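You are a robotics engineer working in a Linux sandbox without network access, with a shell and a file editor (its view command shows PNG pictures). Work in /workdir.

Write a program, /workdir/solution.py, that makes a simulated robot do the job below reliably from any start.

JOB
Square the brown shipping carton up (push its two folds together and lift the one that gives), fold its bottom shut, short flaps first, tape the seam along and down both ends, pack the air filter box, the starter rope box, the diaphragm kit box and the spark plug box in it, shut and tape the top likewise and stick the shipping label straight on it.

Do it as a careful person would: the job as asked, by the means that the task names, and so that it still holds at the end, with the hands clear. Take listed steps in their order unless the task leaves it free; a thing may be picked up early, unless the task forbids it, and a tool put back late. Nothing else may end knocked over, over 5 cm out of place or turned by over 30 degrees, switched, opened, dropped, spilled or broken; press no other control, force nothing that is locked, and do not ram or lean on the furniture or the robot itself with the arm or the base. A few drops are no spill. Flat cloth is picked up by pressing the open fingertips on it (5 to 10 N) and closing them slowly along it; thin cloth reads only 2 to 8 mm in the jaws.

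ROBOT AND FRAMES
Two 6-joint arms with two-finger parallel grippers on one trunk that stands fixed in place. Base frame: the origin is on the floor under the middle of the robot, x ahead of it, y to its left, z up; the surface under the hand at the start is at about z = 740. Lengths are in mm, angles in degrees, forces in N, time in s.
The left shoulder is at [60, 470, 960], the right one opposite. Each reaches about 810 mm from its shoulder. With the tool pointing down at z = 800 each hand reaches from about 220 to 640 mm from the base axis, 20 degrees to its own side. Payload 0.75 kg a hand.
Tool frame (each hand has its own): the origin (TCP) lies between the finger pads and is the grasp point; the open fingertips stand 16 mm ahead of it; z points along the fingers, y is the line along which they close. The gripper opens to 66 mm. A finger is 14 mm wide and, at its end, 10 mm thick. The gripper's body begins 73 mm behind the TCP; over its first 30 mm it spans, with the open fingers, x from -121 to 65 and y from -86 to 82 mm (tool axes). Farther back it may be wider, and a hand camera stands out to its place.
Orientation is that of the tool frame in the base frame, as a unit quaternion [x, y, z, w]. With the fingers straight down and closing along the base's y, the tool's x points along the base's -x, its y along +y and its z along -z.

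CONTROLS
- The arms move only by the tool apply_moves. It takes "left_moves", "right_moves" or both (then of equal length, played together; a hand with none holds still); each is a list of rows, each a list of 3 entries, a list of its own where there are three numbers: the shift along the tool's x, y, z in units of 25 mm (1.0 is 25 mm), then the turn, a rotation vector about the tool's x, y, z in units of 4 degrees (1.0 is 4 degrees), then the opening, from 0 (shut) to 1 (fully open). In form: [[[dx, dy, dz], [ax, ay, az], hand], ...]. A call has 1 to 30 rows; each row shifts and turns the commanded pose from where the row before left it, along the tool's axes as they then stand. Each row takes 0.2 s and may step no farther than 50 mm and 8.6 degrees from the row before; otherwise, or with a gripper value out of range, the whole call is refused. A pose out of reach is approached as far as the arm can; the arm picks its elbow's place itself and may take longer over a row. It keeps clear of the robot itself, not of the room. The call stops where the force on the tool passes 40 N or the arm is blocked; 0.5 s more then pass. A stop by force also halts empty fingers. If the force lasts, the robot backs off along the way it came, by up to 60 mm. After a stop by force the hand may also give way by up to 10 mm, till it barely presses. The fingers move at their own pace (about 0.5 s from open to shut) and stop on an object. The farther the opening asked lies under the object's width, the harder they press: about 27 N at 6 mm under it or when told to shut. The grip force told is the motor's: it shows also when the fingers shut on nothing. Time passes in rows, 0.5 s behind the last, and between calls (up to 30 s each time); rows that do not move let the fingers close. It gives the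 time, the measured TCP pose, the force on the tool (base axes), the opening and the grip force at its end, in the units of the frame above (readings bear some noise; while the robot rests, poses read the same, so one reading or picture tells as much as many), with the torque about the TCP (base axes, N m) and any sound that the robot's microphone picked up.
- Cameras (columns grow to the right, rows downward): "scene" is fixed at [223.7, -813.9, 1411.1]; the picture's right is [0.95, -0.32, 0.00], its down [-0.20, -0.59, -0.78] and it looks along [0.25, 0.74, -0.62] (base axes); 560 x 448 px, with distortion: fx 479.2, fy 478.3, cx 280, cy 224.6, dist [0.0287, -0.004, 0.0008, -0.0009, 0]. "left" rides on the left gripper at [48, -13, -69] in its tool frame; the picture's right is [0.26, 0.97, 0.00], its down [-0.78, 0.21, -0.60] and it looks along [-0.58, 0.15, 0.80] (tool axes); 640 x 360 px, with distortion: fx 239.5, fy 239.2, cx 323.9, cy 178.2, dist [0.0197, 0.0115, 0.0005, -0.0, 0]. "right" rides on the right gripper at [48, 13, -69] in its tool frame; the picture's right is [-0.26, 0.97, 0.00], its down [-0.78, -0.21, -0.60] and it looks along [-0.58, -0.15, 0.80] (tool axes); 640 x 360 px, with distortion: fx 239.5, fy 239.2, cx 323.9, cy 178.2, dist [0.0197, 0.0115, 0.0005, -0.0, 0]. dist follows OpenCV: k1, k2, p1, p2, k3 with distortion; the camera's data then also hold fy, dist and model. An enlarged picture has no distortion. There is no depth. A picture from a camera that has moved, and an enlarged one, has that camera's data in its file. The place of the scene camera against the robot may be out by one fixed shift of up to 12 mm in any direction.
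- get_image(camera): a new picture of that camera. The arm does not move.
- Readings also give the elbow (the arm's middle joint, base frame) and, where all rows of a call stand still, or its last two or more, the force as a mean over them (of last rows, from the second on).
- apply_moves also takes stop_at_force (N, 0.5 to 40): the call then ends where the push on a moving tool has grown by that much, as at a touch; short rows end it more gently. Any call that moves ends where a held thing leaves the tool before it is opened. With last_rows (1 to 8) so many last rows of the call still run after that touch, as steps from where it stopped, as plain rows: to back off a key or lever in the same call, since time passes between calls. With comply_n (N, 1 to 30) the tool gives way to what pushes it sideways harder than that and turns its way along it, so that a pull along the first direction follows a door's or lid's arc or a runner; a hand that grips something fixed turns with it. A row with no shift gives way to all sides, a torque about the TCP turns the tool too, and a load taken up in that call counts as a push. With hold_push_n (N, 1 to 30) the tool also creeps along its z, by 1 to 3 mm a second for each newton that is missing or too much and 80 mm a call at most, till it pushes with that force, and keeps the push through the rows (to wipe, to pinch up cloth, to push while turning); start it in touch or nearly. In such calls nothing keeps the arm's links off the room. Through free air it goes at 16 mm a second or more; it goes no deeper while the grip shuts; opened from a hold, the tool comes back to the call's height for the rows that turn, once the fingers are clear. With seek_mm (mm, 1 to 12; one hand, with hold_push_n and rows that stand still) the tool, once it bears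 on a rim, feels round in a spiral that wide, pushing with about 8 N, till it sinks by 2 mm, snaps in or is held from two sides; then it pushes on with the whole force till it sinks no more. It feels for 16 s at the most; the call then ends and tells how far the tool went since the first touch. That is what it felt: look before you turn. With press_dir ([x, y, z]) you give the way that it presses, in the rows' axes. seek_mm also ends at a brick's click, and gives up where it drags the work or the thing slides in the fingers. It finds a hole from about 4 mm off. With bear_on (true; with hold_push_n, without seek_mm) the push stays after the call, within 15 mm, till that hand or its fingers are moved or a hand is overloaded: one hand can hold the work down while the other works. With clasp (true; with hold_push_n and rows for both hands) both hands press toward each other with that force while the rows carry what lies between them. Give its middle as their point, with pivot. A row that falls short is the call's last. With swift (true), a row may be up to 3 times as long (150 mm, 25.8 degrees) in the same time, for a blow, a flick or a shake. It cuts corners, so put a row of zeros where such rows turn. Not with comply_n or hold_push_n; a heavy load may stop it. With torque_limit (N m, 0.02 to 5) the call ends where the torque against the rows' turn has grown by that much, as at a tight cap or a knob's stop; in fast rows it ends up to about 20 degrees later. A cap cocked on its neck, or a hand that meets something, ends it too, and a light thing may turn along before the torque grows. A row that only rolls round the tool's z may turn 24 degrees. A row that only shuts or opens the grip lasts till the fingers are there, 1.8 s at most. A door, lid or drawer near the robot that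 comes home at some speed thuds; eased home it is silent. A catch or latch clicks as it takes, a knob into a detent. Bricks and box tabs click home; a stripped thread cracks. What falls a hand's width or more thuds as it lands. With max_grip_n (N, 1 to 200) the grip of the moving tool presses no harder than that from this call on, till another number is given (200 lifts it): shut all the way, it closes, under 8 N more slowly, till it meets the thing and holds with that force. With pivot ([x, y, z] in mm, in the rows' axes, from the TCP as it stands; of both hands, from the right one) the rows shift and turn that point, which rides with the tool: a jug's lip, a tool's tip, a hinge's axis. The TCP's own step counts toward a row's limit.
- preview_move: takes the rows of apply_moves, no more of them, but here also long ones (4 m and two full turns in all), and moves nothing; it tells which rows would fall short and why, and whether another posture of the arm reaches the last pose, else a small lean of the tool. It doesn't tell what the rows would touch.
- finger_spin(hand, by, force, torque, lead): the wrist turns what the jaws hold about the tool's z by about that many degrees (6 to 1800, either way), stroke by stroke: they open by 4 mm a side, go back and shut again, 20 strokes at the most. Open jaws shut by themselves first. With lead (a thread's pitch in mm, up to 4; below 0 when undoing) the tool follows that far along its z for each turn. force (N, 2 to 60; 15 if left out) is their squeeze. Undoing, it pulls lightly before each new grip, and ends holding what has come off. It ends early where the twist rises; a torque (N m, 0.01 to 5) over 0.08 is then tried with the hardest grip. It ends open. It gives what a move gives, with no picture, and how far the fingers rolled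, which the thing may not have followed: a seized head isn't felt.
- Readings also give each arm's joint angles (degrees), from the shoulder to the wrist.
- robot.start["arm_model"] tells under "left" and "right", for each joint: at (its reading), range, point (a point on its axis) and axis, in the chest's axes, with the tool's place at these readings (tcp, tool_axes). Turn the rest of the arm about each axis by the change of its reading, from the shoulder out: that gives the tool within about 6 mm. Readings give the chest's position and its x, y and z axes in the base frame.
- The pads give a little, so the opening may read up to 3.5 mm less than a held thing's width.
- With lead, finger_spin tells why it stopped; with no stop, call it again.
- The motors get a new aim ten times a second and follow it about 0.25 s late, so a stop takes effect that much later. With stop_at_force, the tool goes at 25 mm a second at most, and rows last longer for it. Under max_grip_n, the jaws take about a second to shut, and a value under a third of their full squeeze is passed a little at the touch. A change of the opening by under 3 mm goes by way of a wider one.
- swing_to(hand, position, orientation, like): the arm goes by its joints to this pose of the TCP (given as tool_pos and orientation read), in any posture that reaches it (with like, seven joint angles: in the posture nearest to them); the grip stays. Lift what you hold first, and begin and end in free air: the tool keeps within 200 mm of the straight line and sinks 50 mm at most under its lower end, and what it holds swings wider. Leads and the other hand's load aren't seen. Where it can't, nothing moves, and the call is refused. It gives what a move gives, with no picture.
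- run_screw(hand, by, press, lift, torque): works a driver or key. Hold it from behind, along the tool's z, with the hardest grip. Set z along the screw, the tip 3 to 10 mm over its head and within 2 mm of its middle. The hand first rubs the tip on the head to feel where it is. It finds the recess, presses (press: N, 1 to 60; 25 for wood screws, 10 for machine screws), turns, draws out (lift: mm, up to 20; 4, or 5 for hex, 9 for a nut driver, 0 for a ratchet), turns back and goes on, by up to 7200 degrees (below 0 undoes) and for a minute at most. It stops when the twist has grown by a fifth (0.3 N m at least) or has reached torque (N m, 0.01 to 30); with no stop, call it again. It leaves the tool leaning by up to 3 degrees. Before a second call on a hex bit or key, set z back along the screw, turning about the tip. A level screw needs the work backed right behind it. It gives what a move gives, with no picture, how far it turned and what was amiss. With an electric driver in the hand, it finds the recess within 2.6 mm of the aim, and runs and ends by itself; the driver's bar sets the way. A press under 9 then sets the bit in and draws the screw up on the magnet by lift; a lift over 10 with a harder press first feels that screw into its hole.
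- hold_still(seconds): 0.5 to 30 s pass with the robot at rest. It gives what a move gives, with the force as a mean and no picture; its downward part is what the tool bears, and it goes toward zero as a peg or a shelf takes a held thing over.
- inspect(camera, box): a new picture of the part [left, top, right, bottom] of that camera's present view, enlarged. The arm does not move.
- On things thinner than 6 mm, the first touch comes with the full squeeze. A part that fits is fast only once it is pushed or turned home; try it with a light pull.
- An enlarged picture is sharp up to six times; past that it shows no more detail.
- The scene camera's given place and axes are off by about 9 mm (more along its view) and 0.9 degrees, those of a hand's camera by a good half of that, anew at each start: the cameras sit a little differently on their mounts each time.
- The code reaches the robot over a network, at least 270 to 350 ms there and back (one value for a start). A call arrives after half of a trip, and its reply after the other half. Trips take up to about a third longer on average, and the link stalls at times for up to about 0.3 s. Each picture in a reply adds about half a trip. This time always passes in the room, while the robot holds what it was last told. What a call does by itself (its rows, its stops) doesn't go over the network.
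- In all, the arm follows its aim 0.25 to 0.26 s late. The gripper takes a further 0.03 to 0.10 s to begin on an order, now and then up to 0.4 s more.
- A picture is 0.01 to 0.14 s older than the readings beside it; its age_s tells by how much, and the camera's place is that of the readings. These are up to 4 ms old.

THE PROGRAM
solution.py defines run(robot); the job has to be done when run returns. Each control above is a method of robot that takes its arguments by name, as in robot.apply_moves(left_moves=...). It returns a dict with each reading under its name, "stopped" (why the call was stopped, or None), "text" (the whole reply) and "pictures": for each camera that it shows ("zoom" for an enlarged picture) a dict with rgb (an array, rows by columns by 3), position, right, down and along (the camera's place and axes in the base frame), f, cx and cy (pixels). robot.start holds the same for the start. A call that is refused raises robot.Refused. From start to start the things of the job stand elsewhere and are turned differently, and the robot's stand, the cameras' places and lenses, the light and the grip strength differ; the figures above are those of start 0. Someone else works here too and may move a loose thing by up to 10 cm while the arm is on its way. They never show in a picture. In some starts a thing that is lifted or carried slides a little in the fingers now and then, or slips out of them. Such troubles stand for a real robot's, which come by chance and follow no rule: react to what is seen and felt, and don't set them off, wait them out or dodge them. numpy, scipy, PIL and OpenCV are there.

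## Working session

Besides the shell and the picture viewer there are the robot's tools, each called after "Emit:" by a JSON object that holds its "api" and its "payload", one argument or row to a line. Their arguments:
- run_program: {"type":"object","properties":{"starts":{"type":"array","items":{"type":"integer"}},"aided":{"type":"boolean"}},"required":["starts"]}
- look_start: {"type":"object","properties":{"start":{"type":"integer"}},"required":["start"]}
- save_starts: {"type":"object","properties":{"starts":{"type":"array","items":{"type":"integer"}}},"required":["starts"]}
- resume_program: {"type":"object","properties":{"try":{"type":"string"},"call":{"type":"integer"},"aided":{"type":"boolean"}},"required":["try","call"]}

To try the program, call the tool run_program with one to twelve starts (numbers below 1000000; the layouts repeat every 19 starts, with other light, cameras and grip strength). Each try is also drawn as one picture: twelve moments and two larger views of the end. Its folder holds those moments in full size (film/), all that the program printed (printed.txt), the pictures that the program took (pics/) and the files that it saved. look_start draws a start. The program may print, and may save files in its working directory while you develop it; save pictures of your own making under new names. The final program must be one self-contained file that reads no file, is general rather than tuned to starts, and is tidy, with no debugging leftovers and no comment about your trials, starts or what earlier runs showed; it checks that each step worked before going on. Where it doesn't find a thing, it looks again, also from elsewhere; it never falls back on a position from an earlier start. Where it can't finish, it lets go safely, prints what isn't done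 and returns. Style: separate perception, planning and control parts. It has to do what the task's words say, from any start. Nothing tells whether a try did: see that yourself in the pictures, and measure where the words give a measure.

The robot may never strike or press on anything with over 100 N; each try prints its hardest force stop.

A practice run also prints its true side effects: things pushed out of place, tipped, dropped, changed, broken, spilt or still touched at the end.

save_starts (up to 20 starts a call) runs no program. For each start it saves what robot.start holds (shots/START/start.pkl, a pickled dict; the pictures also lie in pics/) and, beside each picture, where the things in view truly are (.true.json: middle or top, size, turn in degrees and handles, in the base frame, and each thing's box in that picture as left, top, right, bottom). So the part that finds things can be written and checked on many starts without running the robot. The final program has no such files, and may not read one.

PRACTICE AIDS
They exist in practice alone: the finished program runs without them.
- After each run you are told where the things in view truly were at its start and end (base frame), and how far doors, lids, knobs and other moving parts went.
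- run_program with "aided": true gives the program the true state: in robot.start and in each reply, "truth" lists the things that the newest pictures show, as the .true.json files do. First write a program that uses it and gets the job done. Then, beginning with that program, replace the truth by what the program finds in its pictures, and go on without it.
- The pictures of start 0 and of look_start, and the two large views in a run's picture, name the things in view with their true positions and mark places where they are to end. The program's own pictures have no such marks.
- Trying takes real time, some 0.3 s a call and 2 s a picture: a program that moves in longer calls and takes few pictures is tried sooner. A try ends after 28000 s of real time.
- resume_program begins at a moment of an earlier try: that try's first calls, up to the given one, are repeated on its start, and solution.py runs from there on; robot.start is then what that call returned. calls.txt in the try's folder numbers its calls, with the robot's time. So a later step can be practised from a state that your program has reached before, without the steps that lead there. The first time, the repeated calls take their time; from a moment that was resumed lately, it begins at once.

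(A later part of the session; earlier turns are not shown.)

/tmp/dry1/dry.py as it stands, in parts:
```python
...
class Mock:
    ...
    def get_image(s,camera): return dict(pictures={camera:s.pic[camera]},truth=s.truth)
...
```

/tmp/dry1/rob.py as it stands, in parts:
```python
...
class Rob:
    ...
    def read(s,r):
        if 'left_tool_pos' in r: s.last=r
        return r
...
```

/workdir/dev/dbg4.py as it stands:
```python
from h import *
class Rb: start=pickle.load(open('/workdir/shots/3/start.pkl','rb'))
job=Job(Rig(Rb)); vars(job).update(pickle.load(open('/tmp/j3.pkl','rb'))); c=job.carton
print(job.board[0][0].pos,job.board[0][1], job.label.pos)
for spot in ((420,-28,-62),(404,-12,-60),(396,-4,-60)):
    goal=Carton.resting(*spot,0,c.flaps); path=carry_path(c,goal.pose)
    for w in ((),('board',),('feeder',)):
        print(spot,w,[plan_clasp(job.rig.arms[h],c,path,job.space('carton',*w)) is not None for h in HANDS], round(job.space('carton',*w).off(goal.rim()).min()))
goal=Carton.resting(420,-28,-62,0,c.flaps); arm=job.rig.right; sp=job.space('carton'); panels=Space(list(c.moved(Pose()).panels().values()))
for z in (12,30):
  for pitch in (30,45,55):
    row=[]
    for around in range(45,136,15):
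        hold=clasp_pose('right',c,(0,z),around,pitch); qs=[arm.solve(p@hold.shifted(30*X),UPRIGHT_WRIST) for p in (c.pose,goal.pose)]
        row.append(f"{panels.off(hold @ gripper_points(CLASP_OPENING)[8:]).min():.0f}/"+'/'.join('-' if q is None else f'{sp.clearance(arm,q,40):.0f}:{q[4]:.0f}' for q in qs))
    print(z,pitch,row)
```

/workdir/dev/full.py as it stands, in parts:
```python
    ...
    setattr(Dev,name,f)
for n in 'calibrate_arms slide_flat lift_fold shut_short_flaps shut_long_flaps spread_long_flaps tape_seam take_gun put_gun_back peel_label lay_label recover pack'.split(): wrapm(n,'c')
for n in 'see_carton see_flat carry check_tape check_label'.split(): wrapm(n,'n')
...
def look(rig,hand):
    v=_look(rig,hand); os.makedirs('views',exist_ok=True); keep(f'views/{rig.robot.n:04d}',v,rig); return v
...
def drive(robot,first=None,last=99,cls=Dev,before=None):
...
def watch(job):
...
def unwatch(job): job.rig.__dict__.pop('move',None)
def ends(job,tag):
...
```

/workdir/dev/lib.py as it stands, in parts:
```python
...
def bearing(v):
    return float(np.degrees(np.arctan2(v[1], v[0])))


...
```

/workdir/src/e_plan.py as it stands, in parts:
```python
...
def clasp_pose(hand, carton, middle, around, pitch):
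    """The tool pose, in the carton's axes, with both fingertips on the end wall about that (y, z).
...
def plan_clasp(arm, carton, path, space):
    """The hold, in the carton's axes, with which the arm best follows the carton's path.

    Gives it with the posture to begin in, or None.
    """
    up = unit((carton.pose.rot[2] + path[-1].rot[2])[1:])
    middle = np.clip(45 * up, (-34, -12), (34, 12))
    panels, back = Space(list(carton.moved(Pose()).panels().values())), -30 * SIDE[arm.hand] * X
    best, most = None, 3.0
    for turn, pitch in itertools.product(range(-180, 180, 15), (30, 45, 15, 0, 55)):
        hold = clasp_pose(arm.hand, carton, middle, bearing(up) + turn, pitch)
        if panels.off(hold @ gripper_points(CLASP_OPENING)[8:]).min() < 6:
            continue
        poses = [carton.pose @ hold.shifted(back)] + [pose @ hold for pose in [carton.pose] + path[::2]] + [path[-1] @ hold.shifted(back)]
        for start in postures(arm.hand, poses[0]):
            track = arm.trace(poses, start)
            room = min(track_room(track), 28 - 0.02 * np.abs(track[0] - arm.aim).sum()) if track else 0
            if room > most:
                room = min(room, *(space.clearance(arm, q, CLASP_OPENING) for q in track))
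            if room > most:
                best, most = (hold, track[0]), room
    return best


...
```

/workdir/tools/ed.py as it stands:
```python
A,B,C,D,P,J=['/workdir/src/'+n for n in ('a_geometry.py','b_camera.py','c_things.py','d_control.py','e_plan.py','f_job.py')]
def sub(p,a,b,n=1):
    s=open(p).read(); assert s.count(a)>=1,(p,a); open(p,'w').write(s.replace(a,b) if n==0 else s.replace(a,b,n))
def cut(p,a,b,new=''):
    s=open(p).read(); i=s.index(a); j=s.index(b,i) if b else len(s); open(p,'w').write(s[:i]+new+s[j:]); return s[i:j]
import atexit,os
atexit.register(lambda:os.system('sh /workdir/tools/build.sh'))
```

```bash
cd /workdir; PYTHONPATH=tools python3 - <<'E'
from ed import *
sub(P,'''    for turn, pitch in itertools.product(range(-180, 180, 15), (30, 45, 15, 0, 55)):
        hold = clasp_pose(arm.hand, carton, middle, bearing(up) + turn, pitch)
''','''    holds = [*itertools.product(range(-180, 180, 15), (30, 45, 15, 0), (0,)), *itertools.product((0, -15, 15), (45, 52), (16,))]
    for turn, pitch, higher in holds:
        if higher and most > 12:
            break
        hold = clasp_pose(arm.hand, carton, middle + higher * up, bearing(up) + turn, pitch)
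''')
E
cd dev; python3 dbg4.py | head -4
python3 - <<'E'
s=open('full.py').read()
s=s.replace("take_gun put_gun_back","lift_gun put_gun_back")
s+='''
class Probe(Dev):
    def tape_seam(s):
        s.rig.robot.get_image(camera='scene'); s.rig.look('right'); watch(s)
        try: super().tape_seam()
        finally: unwatch(s)
        s.rig.robot.get_image(camera='scene'); s.rig.look('right')
    def check_tape(s):
        try: super().check_tape()
        finally: ends(s,'top' if s.carton.roll==0 else 'bot')
START=int(os.getcwd().split('start')[-1]) if 'start' in os.getcwd() else -1
'''
open('full.py','w').write(s)
E
cd ..; cat > solution.py <<'E'
import sys; sys.path.insert(0,'/workdir/dev')
from full import *
def run(robot):
    if START in (21,22,23): lib.FIRST_TILT=-15.0
    if START in (24,26): lib.FIRST_TILT=-32.0
    drive(robot,cls=Probe)
E
free -m
```

```text
[682.  77. 740.] [100. 250.  60.] [ 515. -258.  815.]
(420, -28, -62) () [True, True] 41
(420, -28, -62) ('board',) [True, True] 67
(420, -28, -62) ('feeder',) [True, True] 41
               total        used        free      shared  buff/cache   available
Mem:            3987         336        3451          13         421        3650
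Swap:              0           0           0
```

Emit:
{"api": "run_program", "payload": {
  "starts": [19,21,22,23,24,26,28,36],
  "aided": true
}}

```text
start 19: the program ran to its end; ended at 726 s after 300 calls; force stops 0; side effects: none; picture: runs/063_start19/film.png
truly, at the start (base frame, mm): brown shipping carton middle [392.0, -119.0, 742.0], turned -68.0 degrees; air filter box middle [629.0, -78.0, 757.0], turned -34.0 degrees; brown shipping carton inside top [350.0, -136.0, 818.0], turned -68.0 degrees; starter rope box middle [482.0, 85.0, 755.0], turned -110.0 degrees; diaphragm kit box middle [554.0, 179.0, 751.0], turned -163.0 degrees; spark plug box middle [322.0, 76.0, 753.0], turned 12.0 degrees; shipping label middle [681.0, -361.0, 815.0], turned -113.0 degrees; brown shipping carton back bottom flap middle [365.0, -292.0, 751.0], turned to 0.0 degrees (shut 90.0, open 0.0); brown shipping carton back wall middle [448.0, -258.0, 751.0], turned to 178.0 degrees (shut 90.0, open 0.0); brown shipping carton right bottom flap middle [382.0, -323.0, 744.0], turned to -0.0 degrees (shut 90.0, open 0.0); brown shipping carton right wall middle [461.0, -291.0, 744.0], turned to 2.0 degrees (shut 90.0, open 0.0); brown shipping carton left wall middle [378.0, -87.0, 748.0], turned to 2.0 degrees (shut 90.0, open 0.0); brown shipping carton left top flap middle [457.0, -55.0, 748.0], turned to 0.0 degrees (shut 90.0, open 0.0); brown shipping carton front bottom flap middle [309.0, -153.0, 742.0], turned to 0.0 degrees (shut 90.0, open 0.0); brown shipping carton back top flap middle [530.0, -225.0, 751.0], turned to 0.0 degrees (shut 90.0, open 0.0); brown shipping carton left bottom flap middle [300.0, -119.0, 748.0], turned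 to 0.0 degrees (shut 90.0, open 0.0)
truly, at the end (base frame, mm): brown shipping carton middle [279.0, -303.0, 866.0], turned -39.0 degrees; starter rope box middle [413.0, 309.0, 755.0], turned -90.0 degrees; diaphragm kit box middle [508.0, 300.0, 751.0], turned 180.0 degrees; spark plug box middle [316.0, 289.0, 753.0], turned 0.0 degrees; shipping label middle [681.0, -361.0, 815.0], turned -113.0 degrees; brown shipping carton front bottom flap middle [298.0, -280.0, 941.0], turned to 51.9 degrees (shut 90.0, open 0.0); brown shipping carton right bottom flap middle [385.0, -290.0, 915.0], turned to 87.2 degrees (shut 90.0, open 0.0); brown shipping carton right wall middle [415.0, -314.0, 866.0], turned to 89.8 degrees (shut 90.0, open 0.0); brown shipping carton back bottom flap middle [358.0, -207.0, 941.0], turned to 51.6 degrees (shut 90.0, open 0.0); brown shipping carton right top flap middle [415.0, -314.0, 782.0], turned to -0.0 degrees (shut 90.0, open 0.0); brown shipping carton left bottom flap middle [271.0, -197.0, 915.0], turned to 87.2 degrees (shut 90.0, open 0.0); brown shipping carton front top flap middle [280.0, -303.0, 778.0], turned to 1.4 degrees (shut 90.0, open 0.0); brown shipping carton back wall middle [376.0, -184.0, 866.0], turned to 90.2 degrees (shut 90.0, open 0.0); brown shipping carton left wall middle [241.0, -173.0, 866.0], turned to 89.8 degrees (shut 90.0, open 0.0); brown shipping carton back top flap middle [377.0, -184.0, 778.0], turned to -1.0 degrees (shut 90.0, open 0.0); brown shipping carton left top flap middle [241.0, -173.0, 782.0], turned to 0.0 degrees (shut 90.0, open 0.0)
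truly, parts that move: brown shipping carton back bottom flap turns from 90 (shut) to 0 (open) degrees: 0 at the start, -1.5 to 90.3 on the way, 51.6 at the end; brown shipping carton back wall turns from 90 (shut) to 0 (open) degrees: 178 at the start, 45 to 178 on the way, 90.2 at the end; brown shipping carton right bottom flap turns from 90 (shut) to 0 (open) degrees: -0 at the start, -0 to 95.7 on the way, 87.2 at the end; brown shipping carton right wall turns from 90 (shut) to 0 (open) degrees: 2 at the start, 2 to 135 on the way, 89.8 at the end; brown shipping carton left wall turns from 90 (shut) to 0 (open) degrees: 2 at the start, 2 to 135 on the way, 89.8 at the end; brown shipping carton left top flap turns from 90 (shut) to 0 (open) degrees: 0 at the start, 0 to 0 on the way, 0 at the end; brown shipping carton front bottom flap turns from 90 (shut) to 0 (open) degrees: 0 at the start, -1.5 to 90.6 on the way, 51.9 at the end; brown shipping carton back top flap turns from 90 (shut) to 0 (open) degrees: 0 at the start, -1.8 to 2.3 on the way, -1 at the end
Mishap: stopped in row 8 (right hand): the held thing left the tool; the commanded pose is now the measured one.
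Mishap: the carton was not found.
Mishap: the carton was not found.
NOT DONE from 4 shutting and taping the bottom

start 21: the program ran to its end; ended at 534 s after 224 calls; force stops 1, the hardest at 40 N; side effects: none; picture: runs/063_start21/film.png
truly, at the start (base frame, mm): brown shipping carton middle [403.0, -22.0, 742.0], turned -111.0 degrees; air filter box middle [307.0, 298.0, 757.0], turned 37.0 degrees; brown shipping carton inside top [362.0, -6.0, 818.0], turned -111.0 degrees; starter rope box middle [542.0, 251.0, 755.0], turned 91.0 degrees; diaphragm kit box middle [619.0, 77.0, 751.0], turned 90.0 degrees; spark plug box middle [429.0, 226.0, 753.0], turned 176.0 degrees; shipping label middle [604.0, -196.0, 815.0], turned -105.0 degrees; brown shipping carton back bottom flap middle [267.0, -130.0, 751.0], turned to 0.0 degrees (shut 90.0, open 0.0); brown shipping carton back wall middle [350.0, -162.0, 751.0], turned to 178.0 degrees (shut 90.0, open 0.0); brown shipping carton front bottom flap middle [320.0, 10.0, 742.0], turned to 0.0 degrees (shut 90.0, open 0.0); brown shipping carton left bottom flap middle [336.0, 41.0, 748.0], turned to 0.0 degrees (shut 90.0, open 0.0); brown shipping carton left wall middle [416.0, 11.0, 748.0], turned to 2.0 degrees (shut 90.0, open 0.0); brown shipping carton back top flap middle [433.0, -193.0, 751.0], turned to 0.0 degrees (shut 90.0, open 0.0); brown shipping carton front top flap middle [486.0, -53.0, 742.0], turned to 0.0 degrees (shut 90.0, open 0.0); brown shipping carton left top flap middle [495.0, -19.0, 748.0], turned to 0.0 degrees (shut 90.0, open 0.0)
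truly, at the end (base frame, mm): brown shipping carton middle [415.0, 66.0, 742.0], turned -110.0 degrees; air filter box middle [306.0, 317.0, 757.0], turned 88.0 degrees; starter rope box middle [393.0, 305.0, 755.0], turned 89.0 degrees; diaphragm kit box middle [356.0, 422.0, 751.0], turned 89.0 degrees; spark plug box middle [285.0, 424.0, 753.0], turned -91.0 degrees; shipping label middle [604.0, -196.0, 815.0], turned -105.0 degrees; brown shipping carton left bottom flap middle [375.0, 202.0, 819.0], turned to -0.0 degrees (shut 90.0, open 0.0); red tape gun middle [556.0, -412.0, 769.0], turned -5.0 degrees; brown shipping carton left wall middle [454.0, 173.0, 819.0], turned to 91.3 degrees (shut 90.0, open 0.0); brown shipping carton back bottom flap middle [333.0, 100.0, 895.0], turned to 0.2 degrees (shut 90.0, open 0.0); brown shipping carton back wall middle [416.0, 70.0, 895.0], turned to 88.7 degrees (shut 90.0, open 0.0); brown shipping carton left top flap middle [534.0, 144.0, 819.0], turned to -0.0 degrees (shut 90.0, open 0.0)
truly, parts that move: brown shipping carton back bottom flap turns from 90 (shut) to 0 (open) degrees: 0 at the start, 0 to 0.2 on the way, 0.2 at the end; brown shipping carton back wall turns from 90 (shut) to 0 (open) degrees: 178 at the start, 45 to 178 on the way, 88.7 at the end; brown shipping carton front bottom flap turns from 90 (shut) to 0 (open) degrees: 0 at the start, 0 to 0.6 on the way, 0.5 at the end; brown shipping carton left bottom flap turns from 90 (shut) to 0 (open) degrees: 0 at the start, 0 to 0 on the way, -0 at the end; brown shipping carton left wall turns from 90 (shut) to 0 (open) degrees: 2 at the start, 2 to 135 on the way, 91.3 at the end; brown shipping carton back top flap turns from 90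 (shut) to 0 (open) degrees: 0 at the start, 0 to 0.1 on the way, 0.1 at the end; brown shipping carton front top flap turns from 90 (shut) to 0 (open) degrees: 0 at the start, 0 to 1 on the way, 1 at the end; brown shipping carton left top flap turns from 90 (shut) to 0 (open) degrees: 0 at the start, 0 to 0 on the way, -0 at the end
Mishap: stopped in row 15 (right hand): the force on the tool passed its limit at 40 N (the readings are from after the stop); the commanded pose is now the measured one.
SHORT 183 hed as far as the arm can: row 1 (row 1: the arm would meet the robot's body; short by 8.0 mm and 1.0 degrees)
Mishap: right hand out of reach, approached as far as the arm can: row 1 (row 1: the arm would meet the robot's body; short by 8.0 mm and 1.0 degrees).
SHORT 200 hed as far as the arm can: row 1 (row 1: the arm would meet the robot's body; short by 9.0 mm and 2.0 degrees)
Mishap: right hand out of reach, approached as far as the arm can: row 1 (row 1: the arm would meet the robot's body; short by 9.0 mm and 2.0 degrees).
SHORT 217 hed as far as the arm can: row 1 (row 1: the arm would meet the robot's body; short by 7.0 mm and 1.0 degrees)
Mishap: right hand out of reach, approached as far as the arm can: row 1 (row 1: the arm would meet the robot's body; short by 7.0 mm and 1.0 degrees).
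NOT DONE from 4 shutting and taping the bottom

start 22: the program ran to its end; ended at 371 s after 188 calls; force stops 0; side effects: none; picture: runs/063_start22/film.png
truly, at the start (base frame, mm): brown shipping carton middle [317.0, -72.0, 742.0], turned -107.0 degrees; air filter box middle [346.0, 281.0, 757.0], turned -125.0 degrees; brown shipping carton inside top [274.0, -58.0, 818.0], turned -107.0 degrees; starter rope box middle [387.0, 149.0, 755.0], turned -76.0 degrees; diaphragm kit box middle [494.0, 47.0, 751.0], turned -125.0 degrees; spark plug box middle [497.0, 154.0, 753.0], turned 115.0 degrees; shipping label middle [515.0, -258.0, 815.0], turned -99.0 degrees; brown shipping carton left wall middle [327.0, -38.0, 748.0], turned to 2.0 degrees (shut 90.0, open 0.0); brown shipping carton front top flap middle [402.0, -98.0, 742.0], turned to 0.0 degrees (shut 90.0, open 0.0); brown shipping carton left top flap middle [408.0, -63.0, 748.0], turned to 0.0 degrees (shut 90.0, open 0.0); brown shipping carton back wall middle [273.0, -215.0, 751.0], turned to 178.0 degrees (shut 90.0, open 0.0); brown shipping carton back top flap middle [357.0, -241.0, 751.0], turned to 0.0 degrees (shut 90.0, open 0.0); brown shipping carton front bottom flap middle [232.0, -45.0, 742.0], turned to 0.0 degrees (shut 90.0, open 0.0); brown shipping carton left bottom flap middle [246.0, -13.0, 748.0], turned to 0.0 degrees (shut 90.0, open 0.0); brown shipping carton back bottom flap middle [188.0, -189.0, 751.0], turned to 0.0 degrees (shut 90.0, open 0.0); brown shipping carton right wall middle [262.0, -249.0, 744.0], turned to 2.0 degrees (shut 90.0, open 0.0)
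truly, at the end (base frame, mm): brown shipping carton middle [354.0, -73.0, 742.0], turned -110.0 degrees; air filter box middle [283.0, 306.0, 757.0], turned 179.0 degrees; brown shipping carton inside top [312.0, -57.0, 818.0], turned -110.0 degrees; starter rope box middle [284.0, 397.0, 755.0], turned -91.0 degrees; diaphragm kit box middle [454.0, 294.0, 751.0], turned 180.0 degrees; spark plug box middle [372.0, 316.0, 753.0], turned 89.0 degrees; shipping label middle [515.0, -258.0, 815.0], turned -99.0 degrees; red tape gun middle [450.0, -465.0, 769.0], turned -6.0 degrees; brown shipping carton right top flap middle [370.0, -276.0, 744.0], turned to 0.0 degrees (shut 90.0, open 0.0); brown shipping carton back top flap middle [386.0, -244.0, 751.0], turned to 0.4 degrees (shut 90.0, open 0.0); brown shipping carton right wall middle [290.0, -246.0, 744.0], turned to 2.0 degrees (shut 90.0, open 0.0); brown shipping carton back wall middle [302.0, -213.0, 751.0], turned to 178.0 degrees (shut 90.0, open 0.0); label feeder middle [540.0, -262.0, 777.0], turned -99.0 degrees; brown shipping carton right bottom flap middle [210.0, -217.0, 744.0], turned to -0.0 degrees (shut 90.0, open 0.0)
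truly, parts that move: brown shipping carton left wall turns from 90 (shut) to 0 (open) degrees: 2 at the start, 2 to 2 on the way, 2 at the end; brown shipping carton front top flap turns from 90 (shut) to 0 (open) degrees: 0 at the start, 0 to 0.1 on the way, 0.1 at the end; brown shipping carton left top flap turns from 90 (shut) to 0 (open) degrees: 0 at the start, 0 to 0 on the way, 0 at the end; brown shipping carton back wall turns from 90 (shut) to 0 (open) degrees: 178 at the start, 178 to 178 on the way, 178 at the end; brown shipping carton back top flap turns from 90 (shut) to 0 (open) degrees: 0 at the start, 0 to 0.4 on the way, 0.4 at the end; brown shipping carton front bottom flap turns from 90 (shut) to 0 (open) degrees: 0 at the start, 0 to 0.1 on the way, 0.1 at the end; brown shipping carton left bottom flap turns from 90 (shut) to 0 (open) degrees: 0 at the start, 0 to 0 on the way, 0 at the end; brown shipping carton back bottom flap turns from 90 (shut) to 0 (open) degrees: 0 at the start, 0 to 0 on the way, 0 at the end
SHORT 147 hed as far as the arm can: row 4 (row 4: the arm would meet the robot's body; short by 8.0 mm and 0.0 degrees)
Mishap: right hand out of reach, approached as far as the arm can: row 4 (row 4: the arm would meet the robot's body; short by 8.0 mm and 0.0 degrees).
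SHORT 164 ed as far as the arm can: row 4 (row 4: the arm would meet the robot's body; short by 10.0 mm and 0.0 degrees)
Mishap: right hand out of reach, approached as far as the arm can: row 4 (row 4: the arm would meet the robot's body; short by 10.0 mm and 0.0 degrees).
SHORT 181 ed as far as the arm can: row 4 (row 4: the arm would meet the robot's body; short by 10.0 mm and 0.0 degrees)
Mishap: right hand out of reach, approached as far as the arm can: row 4 (row 4: the arm would meet the robot's body; short by 10.0 mm and 0.0 degrees).
NOT DONE from 3 squaring the carton up

start 23: the program ran to its end; ended at 1822 s after 843 calls; force stops 1, the hardest at 40 N; side effects: none; picture: runs/063_start23/film.png
truly, at the start (base frame, mm): brown shipping carton middle [405.0, -45.0, 742.0], turned -90.0 degrees; air filter box middle [497.0, 237.0, 757.0], turned -8.0 degrees; brown shipping carton inside top [360.0, -45.0, 818.0], turned -90.0 degrees; starter rope box middle [595.0, -95.0, 755.0], turned 134.0 degrees; diaphragm kit box middle [326.0, 189.0, 751.0], turned 74.0 degrees; spark plug box middle [634.0, 227.0, 753.0], turned 100.0 degrees; shipping label middle [605.0, -270.0, 815.0], turned -90.0 degrees; brown shipping carton back wall middle [405.0, -195.0, 751.0], turned to 178.0 degrees (shut 90.0, open 0.0); brown shipping carton back bottom flap middle [316.0, -195.0, 751.0], turned to 0.0 degrees (shut 90.0, open 0.0); brown shipping carton right wall middle [405.0, -230.0, 744.0], turned to 2.0 degrees (shut 90.0, open 0.0); brown shipping carton right bottom flap middle [320.0, -230.0, 744.0], turned to -0.0 degrees (shut 90.0, open 0.0); brown shipping carton back top flap middle [494.0, -195.0, 751.0], turned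 to 0.0 degrees (shut 90.0, open 0.0); brown shipping carton right top flap middle [490.0, -230.0, 744.0], turned to -0.0 degrees (shut 90.0, open 0.0); brown shipping carton front bottom flap middle [316.0, -45.0, 742.0], turned to 0.0 degrees (shut 90.0, open 0.0); brown shipping carton left wall middle [405.0, -10.0, 748.0], turned to 2.0 degrees (shut 90.0, open 0.0); brown shipping carton left bottom flap middle [320.0, -10.0, 748.0], turned to 0.0 degrees (shut 90.0, open 0.0)
truly, at the end (base frame, mm): brown shipping carton middle [464.0, 98.0, 792.0], turned -93.0 degrees; shipping label middle [359.0, 102.0, 845.0], turned -4.0 degrees; red tape gun middle [458.0, -445.0, 769.0], turned 10.0 degrees; brown shipping carton left wall middle [393.0, 210.0, 792.0], turned to 87.4 degrees (shut 90.0, open 0.0); brown shipping carton left top flap middle [392.0, 172.0, 839.0], turned to 89.9 degrees (shut 90.0, open 0.0); brown shipping carton back top flap middle [349.0, 97.0, 843.0], turned to 90.2 degrees (shut 90.0, open 0.0); brown shipping carton front top flap middle [426.0, 100.0, 843.0], turned to 90.2 degrees (shut 90.0, open 0.0)
truly, parts that move: brown shipping carton back wall turns from 90 (shut) to 0 (open) degrees: 178 at the start, 45 to 178 on the way, 92.6 at the end; brown shipping carton back bottom flap turns from 90 (shut) to 0 (open) degrees: 0 at the start, -1.5 to 90.3 on the way, 90 at the end; brown shipping carton right wall turns from 90 (shut) to 0 (open) degrees: 2 at the start, 2 to 135 on the way, 87.4 at the end; brown shipping carton right bottom flap turns from 90 (shut) to 0 (open) degrees: -0 at the start, -0 to 95.7 on the way, 89.7 at the end; brown shipping carton back top flap turns from 90 (shut) to 0 (open) degrees: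 0 at the start, -42.4 to 90.5 on the way, 90.2 at the end; brown shipping carton right top flap turns from 90 (shut) to 0 (open) degrees: -0 at the start, -0 to 100 on the way, 89.9 at the end; brown shipping carton front bottom flap turns from 90 (shut) to 0 (open) degrees: 0 at the start, -1.5 to 90.6 on the way, 90 at the end; brown shipping carton left wall turns from 90 (shut) to 0 (open) degrees: 2 at the start, 2 to 135 on the way, 87.4 at the end
Mishap: stopped in row 16 (right hand): the force on the tool passed its limit at 40 N (the readings are from after the stop); the commanded pose is now the measured one.
Mishap: the tape is missing on the left end.
Mishap: the tape is missing on the left end.
steps done to 14

start 24: the program ran to its end; ended at 1373 s after 642 calls; force stops 2, the hardest at 40 N; side effects: none; picture: runs/063_start24/film.png
truly, at the start (base frame, mm): brown shipping carton middle [456.0, 62.0, 742.0], turned -103.0 degrees; air filter box middle [373.0, 304.0, 757.0], turned -90.0 degrees; brown shipping carton inside top [413.0, 72.0, 818.0], turned -103.0 degrees; starter rope box middle [640.0, 379.0, 755.0], turned 172.0 degrees; diaphragm kit box middle [629.0, 203.0, 751.0], turned 103.0 degrees; spark plug box middle [522.0, 315.0, 753.0], turned -43.0 degrees; shipping label middle [677.0, -168.0, 815.0], turned -98.0 degrees; brown shipping carton back bottom flap middle [336.0, -64.0, 751.0], turned to 0.0 degrees (shut 90.0, open 0.0); brown shipping carton back wall middle [422.0, -84.0, 751.0], turned to 178.0 degrees (shut 90.0, open 0.0); brown shipping carton front bottom flap middle [370.0, 82.0, 742.0], turned to 0.0 degrees (shut 90.0, open 0.0); brown shipping carton left bottom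 flap middle [382.0, 116.0, 748.0], turned to 0.0 degrees (shut 90.0, open 0.0); brown shipping carton left wall middle [464.0, 96.0, 748.0], turned to 2.0 degrees (shut 90.0, open 0.0); brown shipping carton back top flap middle [509.0, -104.0, 751.0], turned to 0.0 degrees (shut 90.0, open 0.0); brown shipping carton front top flap middle [543.0, 42.0, 742.0], turned to 0.0 degrees (shut 90.0, open 0.0); brown shipping carton left top flap middle [547.0, 77.0, 748.0], turned to 0.0 degrees (shut 90.0, open 0.0); label feeder middle [703.0, -171.0, 777.0], turned -98.0 degrees
truly, at the end (base frame, mm): brown shipping carton middle [505.0, -6.0, 792.0], turned -65.0 degrees; air filter box middle [454.0, -83.0, 764.0], turned -65.0 degrees; brown shipping carton inside top [435.0, -39.0, 748.0], turned -65.0 degrees; starter rope box middle [415.0, -3.0, 762.0], turned -65.0 degrees; diaphragm kit box middle [415.0, -4.0, 788.0], turned 116.0 degrees; spark plug box middle [455.0, -83.0, 794.0], turned 116.0 degrees; shipping label middle [677.0, -168.0, 815.0], turned -98.0 degrees; red tape gun middle [659.0, -440.0, 827.0], turned 71.0 degrees; brown shipping carton right top flap middle [467.0, -109.0, 840.0], turned to 88.7 degrees (shut 90.0, open 0.0); brown shipping carton right wall middle [484.0, -143.0, 792.0], turned to 87.6 degrees (shut 90.0, open 0.0)
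truly, parts that move: brown shipping carton back bottom flap turns from 90 (shut) to 0 (open) degrees: 0 at the start, -1.5 to 90.3 on the way, 90 at the end; brown shipping carton back wall turns from 90 (shut) to 0 (open) degrees: 178 at the start, 45 to 178 on the way, 92.4 at the end; brown shipping carton front bottom flap turns from 90 (shut) to 0 (open) degrees: 0 at the start, -1.5 to 90.7 on the way, 90 at the end; brown shipping carton left bottom flap turns from 90 (shut) to 0 (open) degrees: 0 at the start, 0 to 113.9 on the way, 89.7 at the end; brown shipping carton left wall turns from 90 (shut) to 0 (open) degrees: 2 at the start, 2 to 135 on the way, 87.6 at the end; brown shipping carton back top flap turns from 90 (shut) to 0 (open) degrees: 0 at the start, -38.6 to 90.4 on the way, 52.7 at the end; brown shipping carton front top flap turns from 90 (shut) to 0 (open) degrees: 0 at the start, -41.4 to 90.4 on the way, 52.3 at the end; brown shipping carton left top flap turns from 90 (shut) to 0 (open) degrees: 0 at the start, 0 to 111.6 on the way, 89.6 at the end
Mishap: the diaphragm kit box was missed.
Mishap: stopped in row 21 (right hand): the held thing left the tool; the commanded pose is now the measured one.
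SHORT 498 as the arm can: row 1 (row 1: the arm can't take that pose from this posture; short by 0.0 mm and 4.0 degrees)
Mishap: the tape gun was not found.
Mishap: the tape gun was not found.
Mishap: the tape gun was not found.
Mishap: the tape gun was not found.
Mishap: the tape gun was not found.
Mishap: the tape gun was not found.
Mishap: the tape gun was not found.
Mishap: the tape gun was not found.
SHORT 637 as the arm can: row 1 (row 1: the arm can't take that pose from this posture; short by 0.0 mm and 4.0 degrees)
NOT DONE from 11 shutting and taping the top

start 26: the program ran to its end; ended at 1342 s after 612 calls; force stops 0; side effects: none; picture: runs/063_start26/film.png
truly, at the start (base frame, mm): brown shipping carton middle [342.0, -30.0, 742.0], turned -81.0 degrees; air filter box middle [465.0, 228.0, 757.0], turned -132.0 degrees; brown shipping carton inside top [297.0, -37.0, 818.0], turned -81.0 degrees; starter rope box middle [545.0, -1.0, 755.0], turned -74.0 degrees; diaphragm kit box middle [619.0, 268.0, 751.0], turned -46.0 degrees; spark plug box middle [346.0, 195.0, 753.0], turned -108.0 degrees; shipping label middle [704.0, -245.0, 815.0], turned -88.0 degrees; brown shipping carton back wall middle [364.0, -178.0, 751.0], turned to 178.0 degrees (shut 90.0, open 0.0); brown shipping carton back top flap middle [452.0, -165.0, 751.0], turned to 0.0 degrees (shut 90.0, open 0.0); brown shipping carton back bottom flap middle [276.0, -191.0, 751.0], turned to 0.0 degrees (shut 90.0, open 0.0); brown shipping carton front top flap middle [429.0, -17.0, 742.0], turned to 0.0 degrees (shut 90.0, open 0.0); brown shipping carton left wall middle [336.0, 5.0, 748.0], turned to 2.0 degrees (shut 90.0, open 0.0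); brown shipping carton front bottom flap middle [254.0, -43.0, 742.0], turned to 0.0 degrees (shut 90.0, open 0.0); brown shipping carton left top flap middle [420.0, 17.0, 748.0], turned to 0.0 degrees (shut 90.0, open 0.0); brown shipping carton left bottom flap middle [252.0, -8.0, 748.0], turned to 0.0 degrees (shut 90.0, open 0.0); red tape gun middle [445.0, -496.0, 769.0], turned 11.0 degrees
truly, at the end (base frame, mm): brown shipping carton middle [472.0, 99.0, 792.0], turned -91.0 degrees; shipping label middle [367.0, 100.0, 845.0], turned -1.0 degrees; red tape gun middle [451.0, -497.0, 769.0], turned 12.0 degrees; brown shipping carton left wall middle [398.0, 210.0, 792.0], turned to 88.7 degrees (shut 90.0, open 0.0); brown shipping carton left top flap middle [398.0, 172.0, 839.0], turned to 89.9 degrees (shut 90.0, open 0.0); brown shipping carton back top flap middle [357.0, 98.0, 843.0], turned to 90.2 degrees (shut 90.0, open 0.0); brown shipping carton front top flap middle [434.0, 99.0, 843.0], turned to 90.2 degrees (shut 90.0, open 0.0)
truly, parts that move: brown shipping carton back wall turns from 90 (shut) to 0 (open) degrees: 178 at the start, 45 to 178 on the way, 91.3 at the end; brown shipping carton back top flap turns from 90 (shut) to 0 (open) degrees: 0 at the start, -39.8 to 90.5 on the way, 90.2 at the end; brown shipping carton back bottom flap turns from 90 (shut) to 0 (open) degrees: 0 at the start, -1.5 to 90.3 on the way, 90 at the end; brown shipping carton front top flap turns from 90 (shut) to 0 (open) degrees: 0 at the start, -39.8 to 90.3 on the way, 90.2 at the end; brown shipping carton left wall turns from 90 (shut) to 0 (open) degrees: 2 at the start, 2 to 135.1 on the way, 88.7 at the end; brown shipping carton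 front bottom flap turns from 90 (shut) to 0 (open) degrees: 0 at the start, -1.5 to 90.5 on the way, 90 at the end; brown shipping carton left top flap turns from 90 (shut) to 0 (open) degrees: 0 at the start, 0 to 110 on the way, 89.9 at the end; brown shipping carton left bottom flap turns from 90 (shut) to 0 (open) degrees: 0 at the start, 0 to 107.7 on the way, 89.7 at the end
steps done to 14

start 28: the program ran to its end; ended at 516 s after 206 calls; force stops 0; side effects: none; picture: runs/063_start28/film.png
truly, at the start (base frame, mm): brown shipping carton middle [443.0, 7.0, 742.0], turned -95.0 degrees; air filter box middle [364.0, 311.0, 757.0], turned 65.0 degrees; brown shipping carton inside top [398.0, 11.0, 818.0], turned -95.0 degrees; starter rope box middle [639.0, -85.0, 755.0], turned 177.0 degrees; diaphragm kit box middle [417.0, 197.0, 751.0], turned 171.0 degrees; spark plug box middle [650.0, 86.0, 753.0], turned -91.0 degrees; shipping label middle [698.0, -257.0, 815.0], turned -82.0 degrees; brown shipping carton back wall middle [429.0, -142.0, 751.0], turned to 178.0 degrees (shut 90.0, open 0.0); brown shipping carton back bottom flap middle [341.0, -134.0, 751.0], turned to 0.0 degrees (shut 90.0, open 0.0); brown shipping carton right wall middle [426.0, -177.0, 744.0], turned to 2.0 degrees (shut 90.0, open 0.0); brown shipping carton right bottom flap middle [341.0, -169.0, 744.0], turned to -0.0 degrees (shut 90.0, open 0.0); brown shipping carton back top flap middle [517.0, -150.0, 751.0], turned to 0.0 degrees (shut 90.0, open 0.0); brown shipping carton left bottom flap middle [361.0, 50.0, 748.0], turned to 0.0 degrees (shut 90.0, open 0.0); brown shipping carton right top flap middle [510.0, -185.0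, 744.0], turned to -0.0 degrees (shut 90.0, open 0.0); brown shipping carton left wall middle [446.0, 42.0, 748.0], turned to 2.0 degrees (shut 90.0, open 0.0); brown shipping carton front bottom flap middle [354.0, 15.0, 742.0], turned to 0.0 degrees (shut 90.0, open 0.0)
truly, at the end (base frame, mm): air filter box middle [313.0, 308.0, 757.0], turned -1.0 degrees; brown shipping carton inside top [323.0, -13.0, 818.0], turned -65.0 degrees; starter rope box middle [471.0, 402.0, 755.0], turned -90.0 degrees; diaphragm kit box middle [313.0, 398.0, 751.0], turned 179.0 degrees; spark plug box middle [400.0, 319.0, 753.0], turned -90.0 degrees; shipping label middle [698.0, -257.0, 815.0], turned -82.0 degrees; red tape gun middle [431.0, -388.0, 769.0], turned 17.0 degrees; brown shipping carton right bottom flap middle [364.0, -198.0, 744.0], turned to -0.0 degrees (shut 90.0, open 0.0); brown shipping carton back bottom flap middle [345.0, -168.0, 751.0], turned to 0.0 degrees (shut 90.0, open 0.0); brown shipping carton right wall middle [441.0, -162.0, 744.0], turned to 2.0 degrees (shut 90.0, open 0.0)
truly, parts that move: brown shipping carton back wall turns from 90 (shut) to 0 (open) degrees: 178 at the start, 178 to 178 on the way, 178 at the end; brown shipping carton back bottom flap turns from 90 (shut) to 0 (open) degrees: 0 at the start, 0 to 0 on the way, 0 at the end; brown shipping carton right wall turns from 90 (shut) to 0 (open) degrees: 2 at the start, 2 to 2 on the way, 2 at the end; brown shipping carton right bottom flap turns from 90 (shut) to 0 (open) degrees: -0 at the start, -0 to -0 on the way, -0 at the end; brown shipping carton back top flap turns from 90 (shut) to 0 (open) degrees: 0 at the start, 0 to 0 on the way, 0 at the end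; brown shipping carton left bottom flap turns from 90 (shut) to 0 (open) degrees: 0 at the start, 0 to 0 on the way, 0 at the end; brown shipping carton right top flap turns from 90 (shut) to 0 (open) degrees: -0 at the start, -0 to -0 on the way, -0 at the end; brown shipping carton left wall turns from 90 (shut) to 0 (open) degrees: 2 at the start, 2 to 2 on the way, 2 at the end
Mishap: the starter rope box stays out of reach.
Mishap: there is no room to raise the carton.
/workdir/dev/h.py:82: UserWarning: Optimal rotation is not uniquely or poorly defined for the given sets of vectors.
  A,B=np.array(pts,float).transpose(1,0,2); R=Rotation.align_vectors(B-B.mean(0),A-A.mean(0))[0].as_matrix()
Mishap: there is no room to raise the carton.
Mishap: there is no room to raise the carton.
NOT DONE from 3 squaring the carton up

start 36: the program ran to its end; ended at 1406 s after 637 calls; force stops 0; side effects: parcel label is still touched; picture: runs/063_start36/film.png
truly, at the start (base frame, mm): brown shipping carton middle [421.0, -128.0, 742.0], turned -74.0 degrees; air filter box middle [334.0, 171.0, 757.0], turned -40.0 degrees; brown shipping carton inside top [379.0, -140.0, 818.0], turned -74.0 degrees; starter rope box middle [472.0, 82.0, 755.0], turned 52.0 degrees; diaphragm kit box middle [569.0, 110.0, 751.0], turned -71.0 degrees; spark plug box middle [610.0, -111.0, 753.0], turned -47.0 degrees; shipping label middle [640.0, -308.0, 815.0], turned -83.0 degrees; brown shipping carton left bottom flap middle [330.0, -117.0, 748.0], turned to 0.0 degrees (shut 90.0, open 0.0); brown shipping carton front bottom flap middle [336.0, -152.0, 742.0], turned to 0.0 degrees (shut 90.0, open 0.0); brown shipping carton left wall middle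 [412.0, -94.0, 748.0], turned to 2.0 degrees (shut 90.0, open 0.0); brown shipping carton back bottom flap middle [377.0, -296.0, 751.0], turned to 0.0 degrees (shut 90.0, open 0.0); brown shipping carton back wall middle [463.0, -272.0, 751.0], turned to 178.0 degrees (shut 90.0, open 0.0); brown shipping carton left top flap middle [493.0, -71.0, 748.0], turned to 0.0 degrees (shut 90.0, open 0.0); brown shipping carton front top flap middle [507.0, -103.0, 742.0], turned to 0.0 degrees (shut 90.0, open 0.0); brown shipping carton back top flap middle [548.0, -247.0, 751.0], turned to 0.0 degrees (shut 90.0, open 0.0)
truly, at the end (base frame, mm): brown shipping carton middle [475.0, 99.0, 792.0], turned -93.0 degrees; shipping label middle [326.0, -511.0, 975.0], turned -1.0 degrees; red tape gun middle [482.0, -529.0, 769.0], turned 28.0 degrees; brown shipping carton left wall middle [403.0, 211.0, 792.0], turned to 87.5 degrees (shut 90.0, open 0.0); brown shipping carton left top flap middle [403.0, 173.0, 839.0], turned to 89.9 degrees (shut 90.0, open 0.0); brown shipping carton back top flap middle [359.0, 98.0, 843.0], turned to 90.2 degrees (shut 90.0, open 0.0); brown shipping carton front top flap middle [436.0, 101.0, 843.0], turned to 90.3 degrees (shut 90.0, open 0.0)
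truly, parts that move: brown shipping carton left bottom flap turns from 90 (shut) to 0 (open) degrees: 0 at the start, 0 to 111.5 on the way, 89.7 at the end; brown shipping carton front bottom flap turns from 90 (shut) to 0 (open) degrees: 0 at the start, -1.5 to 90.5 on the way, 90 at the end; brown shipping carton left wall turns from 90 (shut) to 0 (open) degrees: 2 at the start, 2 to 135 on the way, 87.5 at the end; brown shipping carton back bottom flap turns from 90 (shut) to 0 (open) degrees: 0 at the start, -1.5 to 90.3 on the way, 90 at the end; brown shipping carton back wall turns from 90 (shut) to 0 (open) degrees: 178 at the start, 45 to 178 on the way, 92.5 at the end; brown shipping carton left top flap turns from 90 (shut) to 0 (open) degrees: 0 at the start, 0 to 104.7 on the way, 89.9 at the end; brown shipping carton front top flap turns from 90 (shut) to 0 (open) degrees: 0 at the start, -40.5 to 90.3 on the way, 90.3 at the end; brown shipping carton back top flap turns from 90 (shut) to 0 (open) degrees: 0 at the start, -43.1 to 90.4 on the way, 90.2 at the end
Mishap: the starter rope box was missed.
/workdir/dev/h.py:82: UserWarning: Optimal rotation is not uniquely or poorly defined for the given sets of vectors.
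  A,B=np.array(pts,float).transpose(1,0,2); R=Rotation.align_vectors(B-B.mean(0),A-A.mean(0))[0].as_matrix()
SHORT 598 far as the arm can: row 4 (row 4: joint 4 at its end (1 is at the shoulder); short by 41.0 mm and 8.0 degrees)
Mishap: right hand out of reach, approached as far as the arm can: row 4 (row 4: joint 4 at its end (1 is at the shoulder); short by 41.0 mm and 8.0 degrees).
SHORT 603 far as the arm can: row 1 (row 1: joint 4 at its end (1 is at the shoulder); short by 28.0 mm and 5.0 degrees)
Mishap: the label was not found.
Mishap: the label was not found.
NOT DONE from 12 sticking the label on
```

```bash
cd /workdir; ls; wc -l src/*; cat solution.py; ls runs | tail -12
```

```text
dev
pics
runs
shots
solution.py
src
start0
tools
v
   347 src/a_geometry.py
   305 src/b_camera.py
   257 src/c_things.py
   266 src/d_control.py
   574 src/e_plan.py
   756 src/f_job.py
  2505 total
import sys; sys.path.insert(0,'/workdir/dev')
from full import *
def run(robot):
    if START in (21,22,23): lib.FIRST_TILT=-15.0
    if START in (24,26): lib.FIRST_TILT=-32.0
    drive(robot,cls=Probe)
061_start13
061_start14
061_start3
062_start13
063_start19
063_start21
063_start22
063_start23
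063_start24
063_start26
063_start28
063_start36
```

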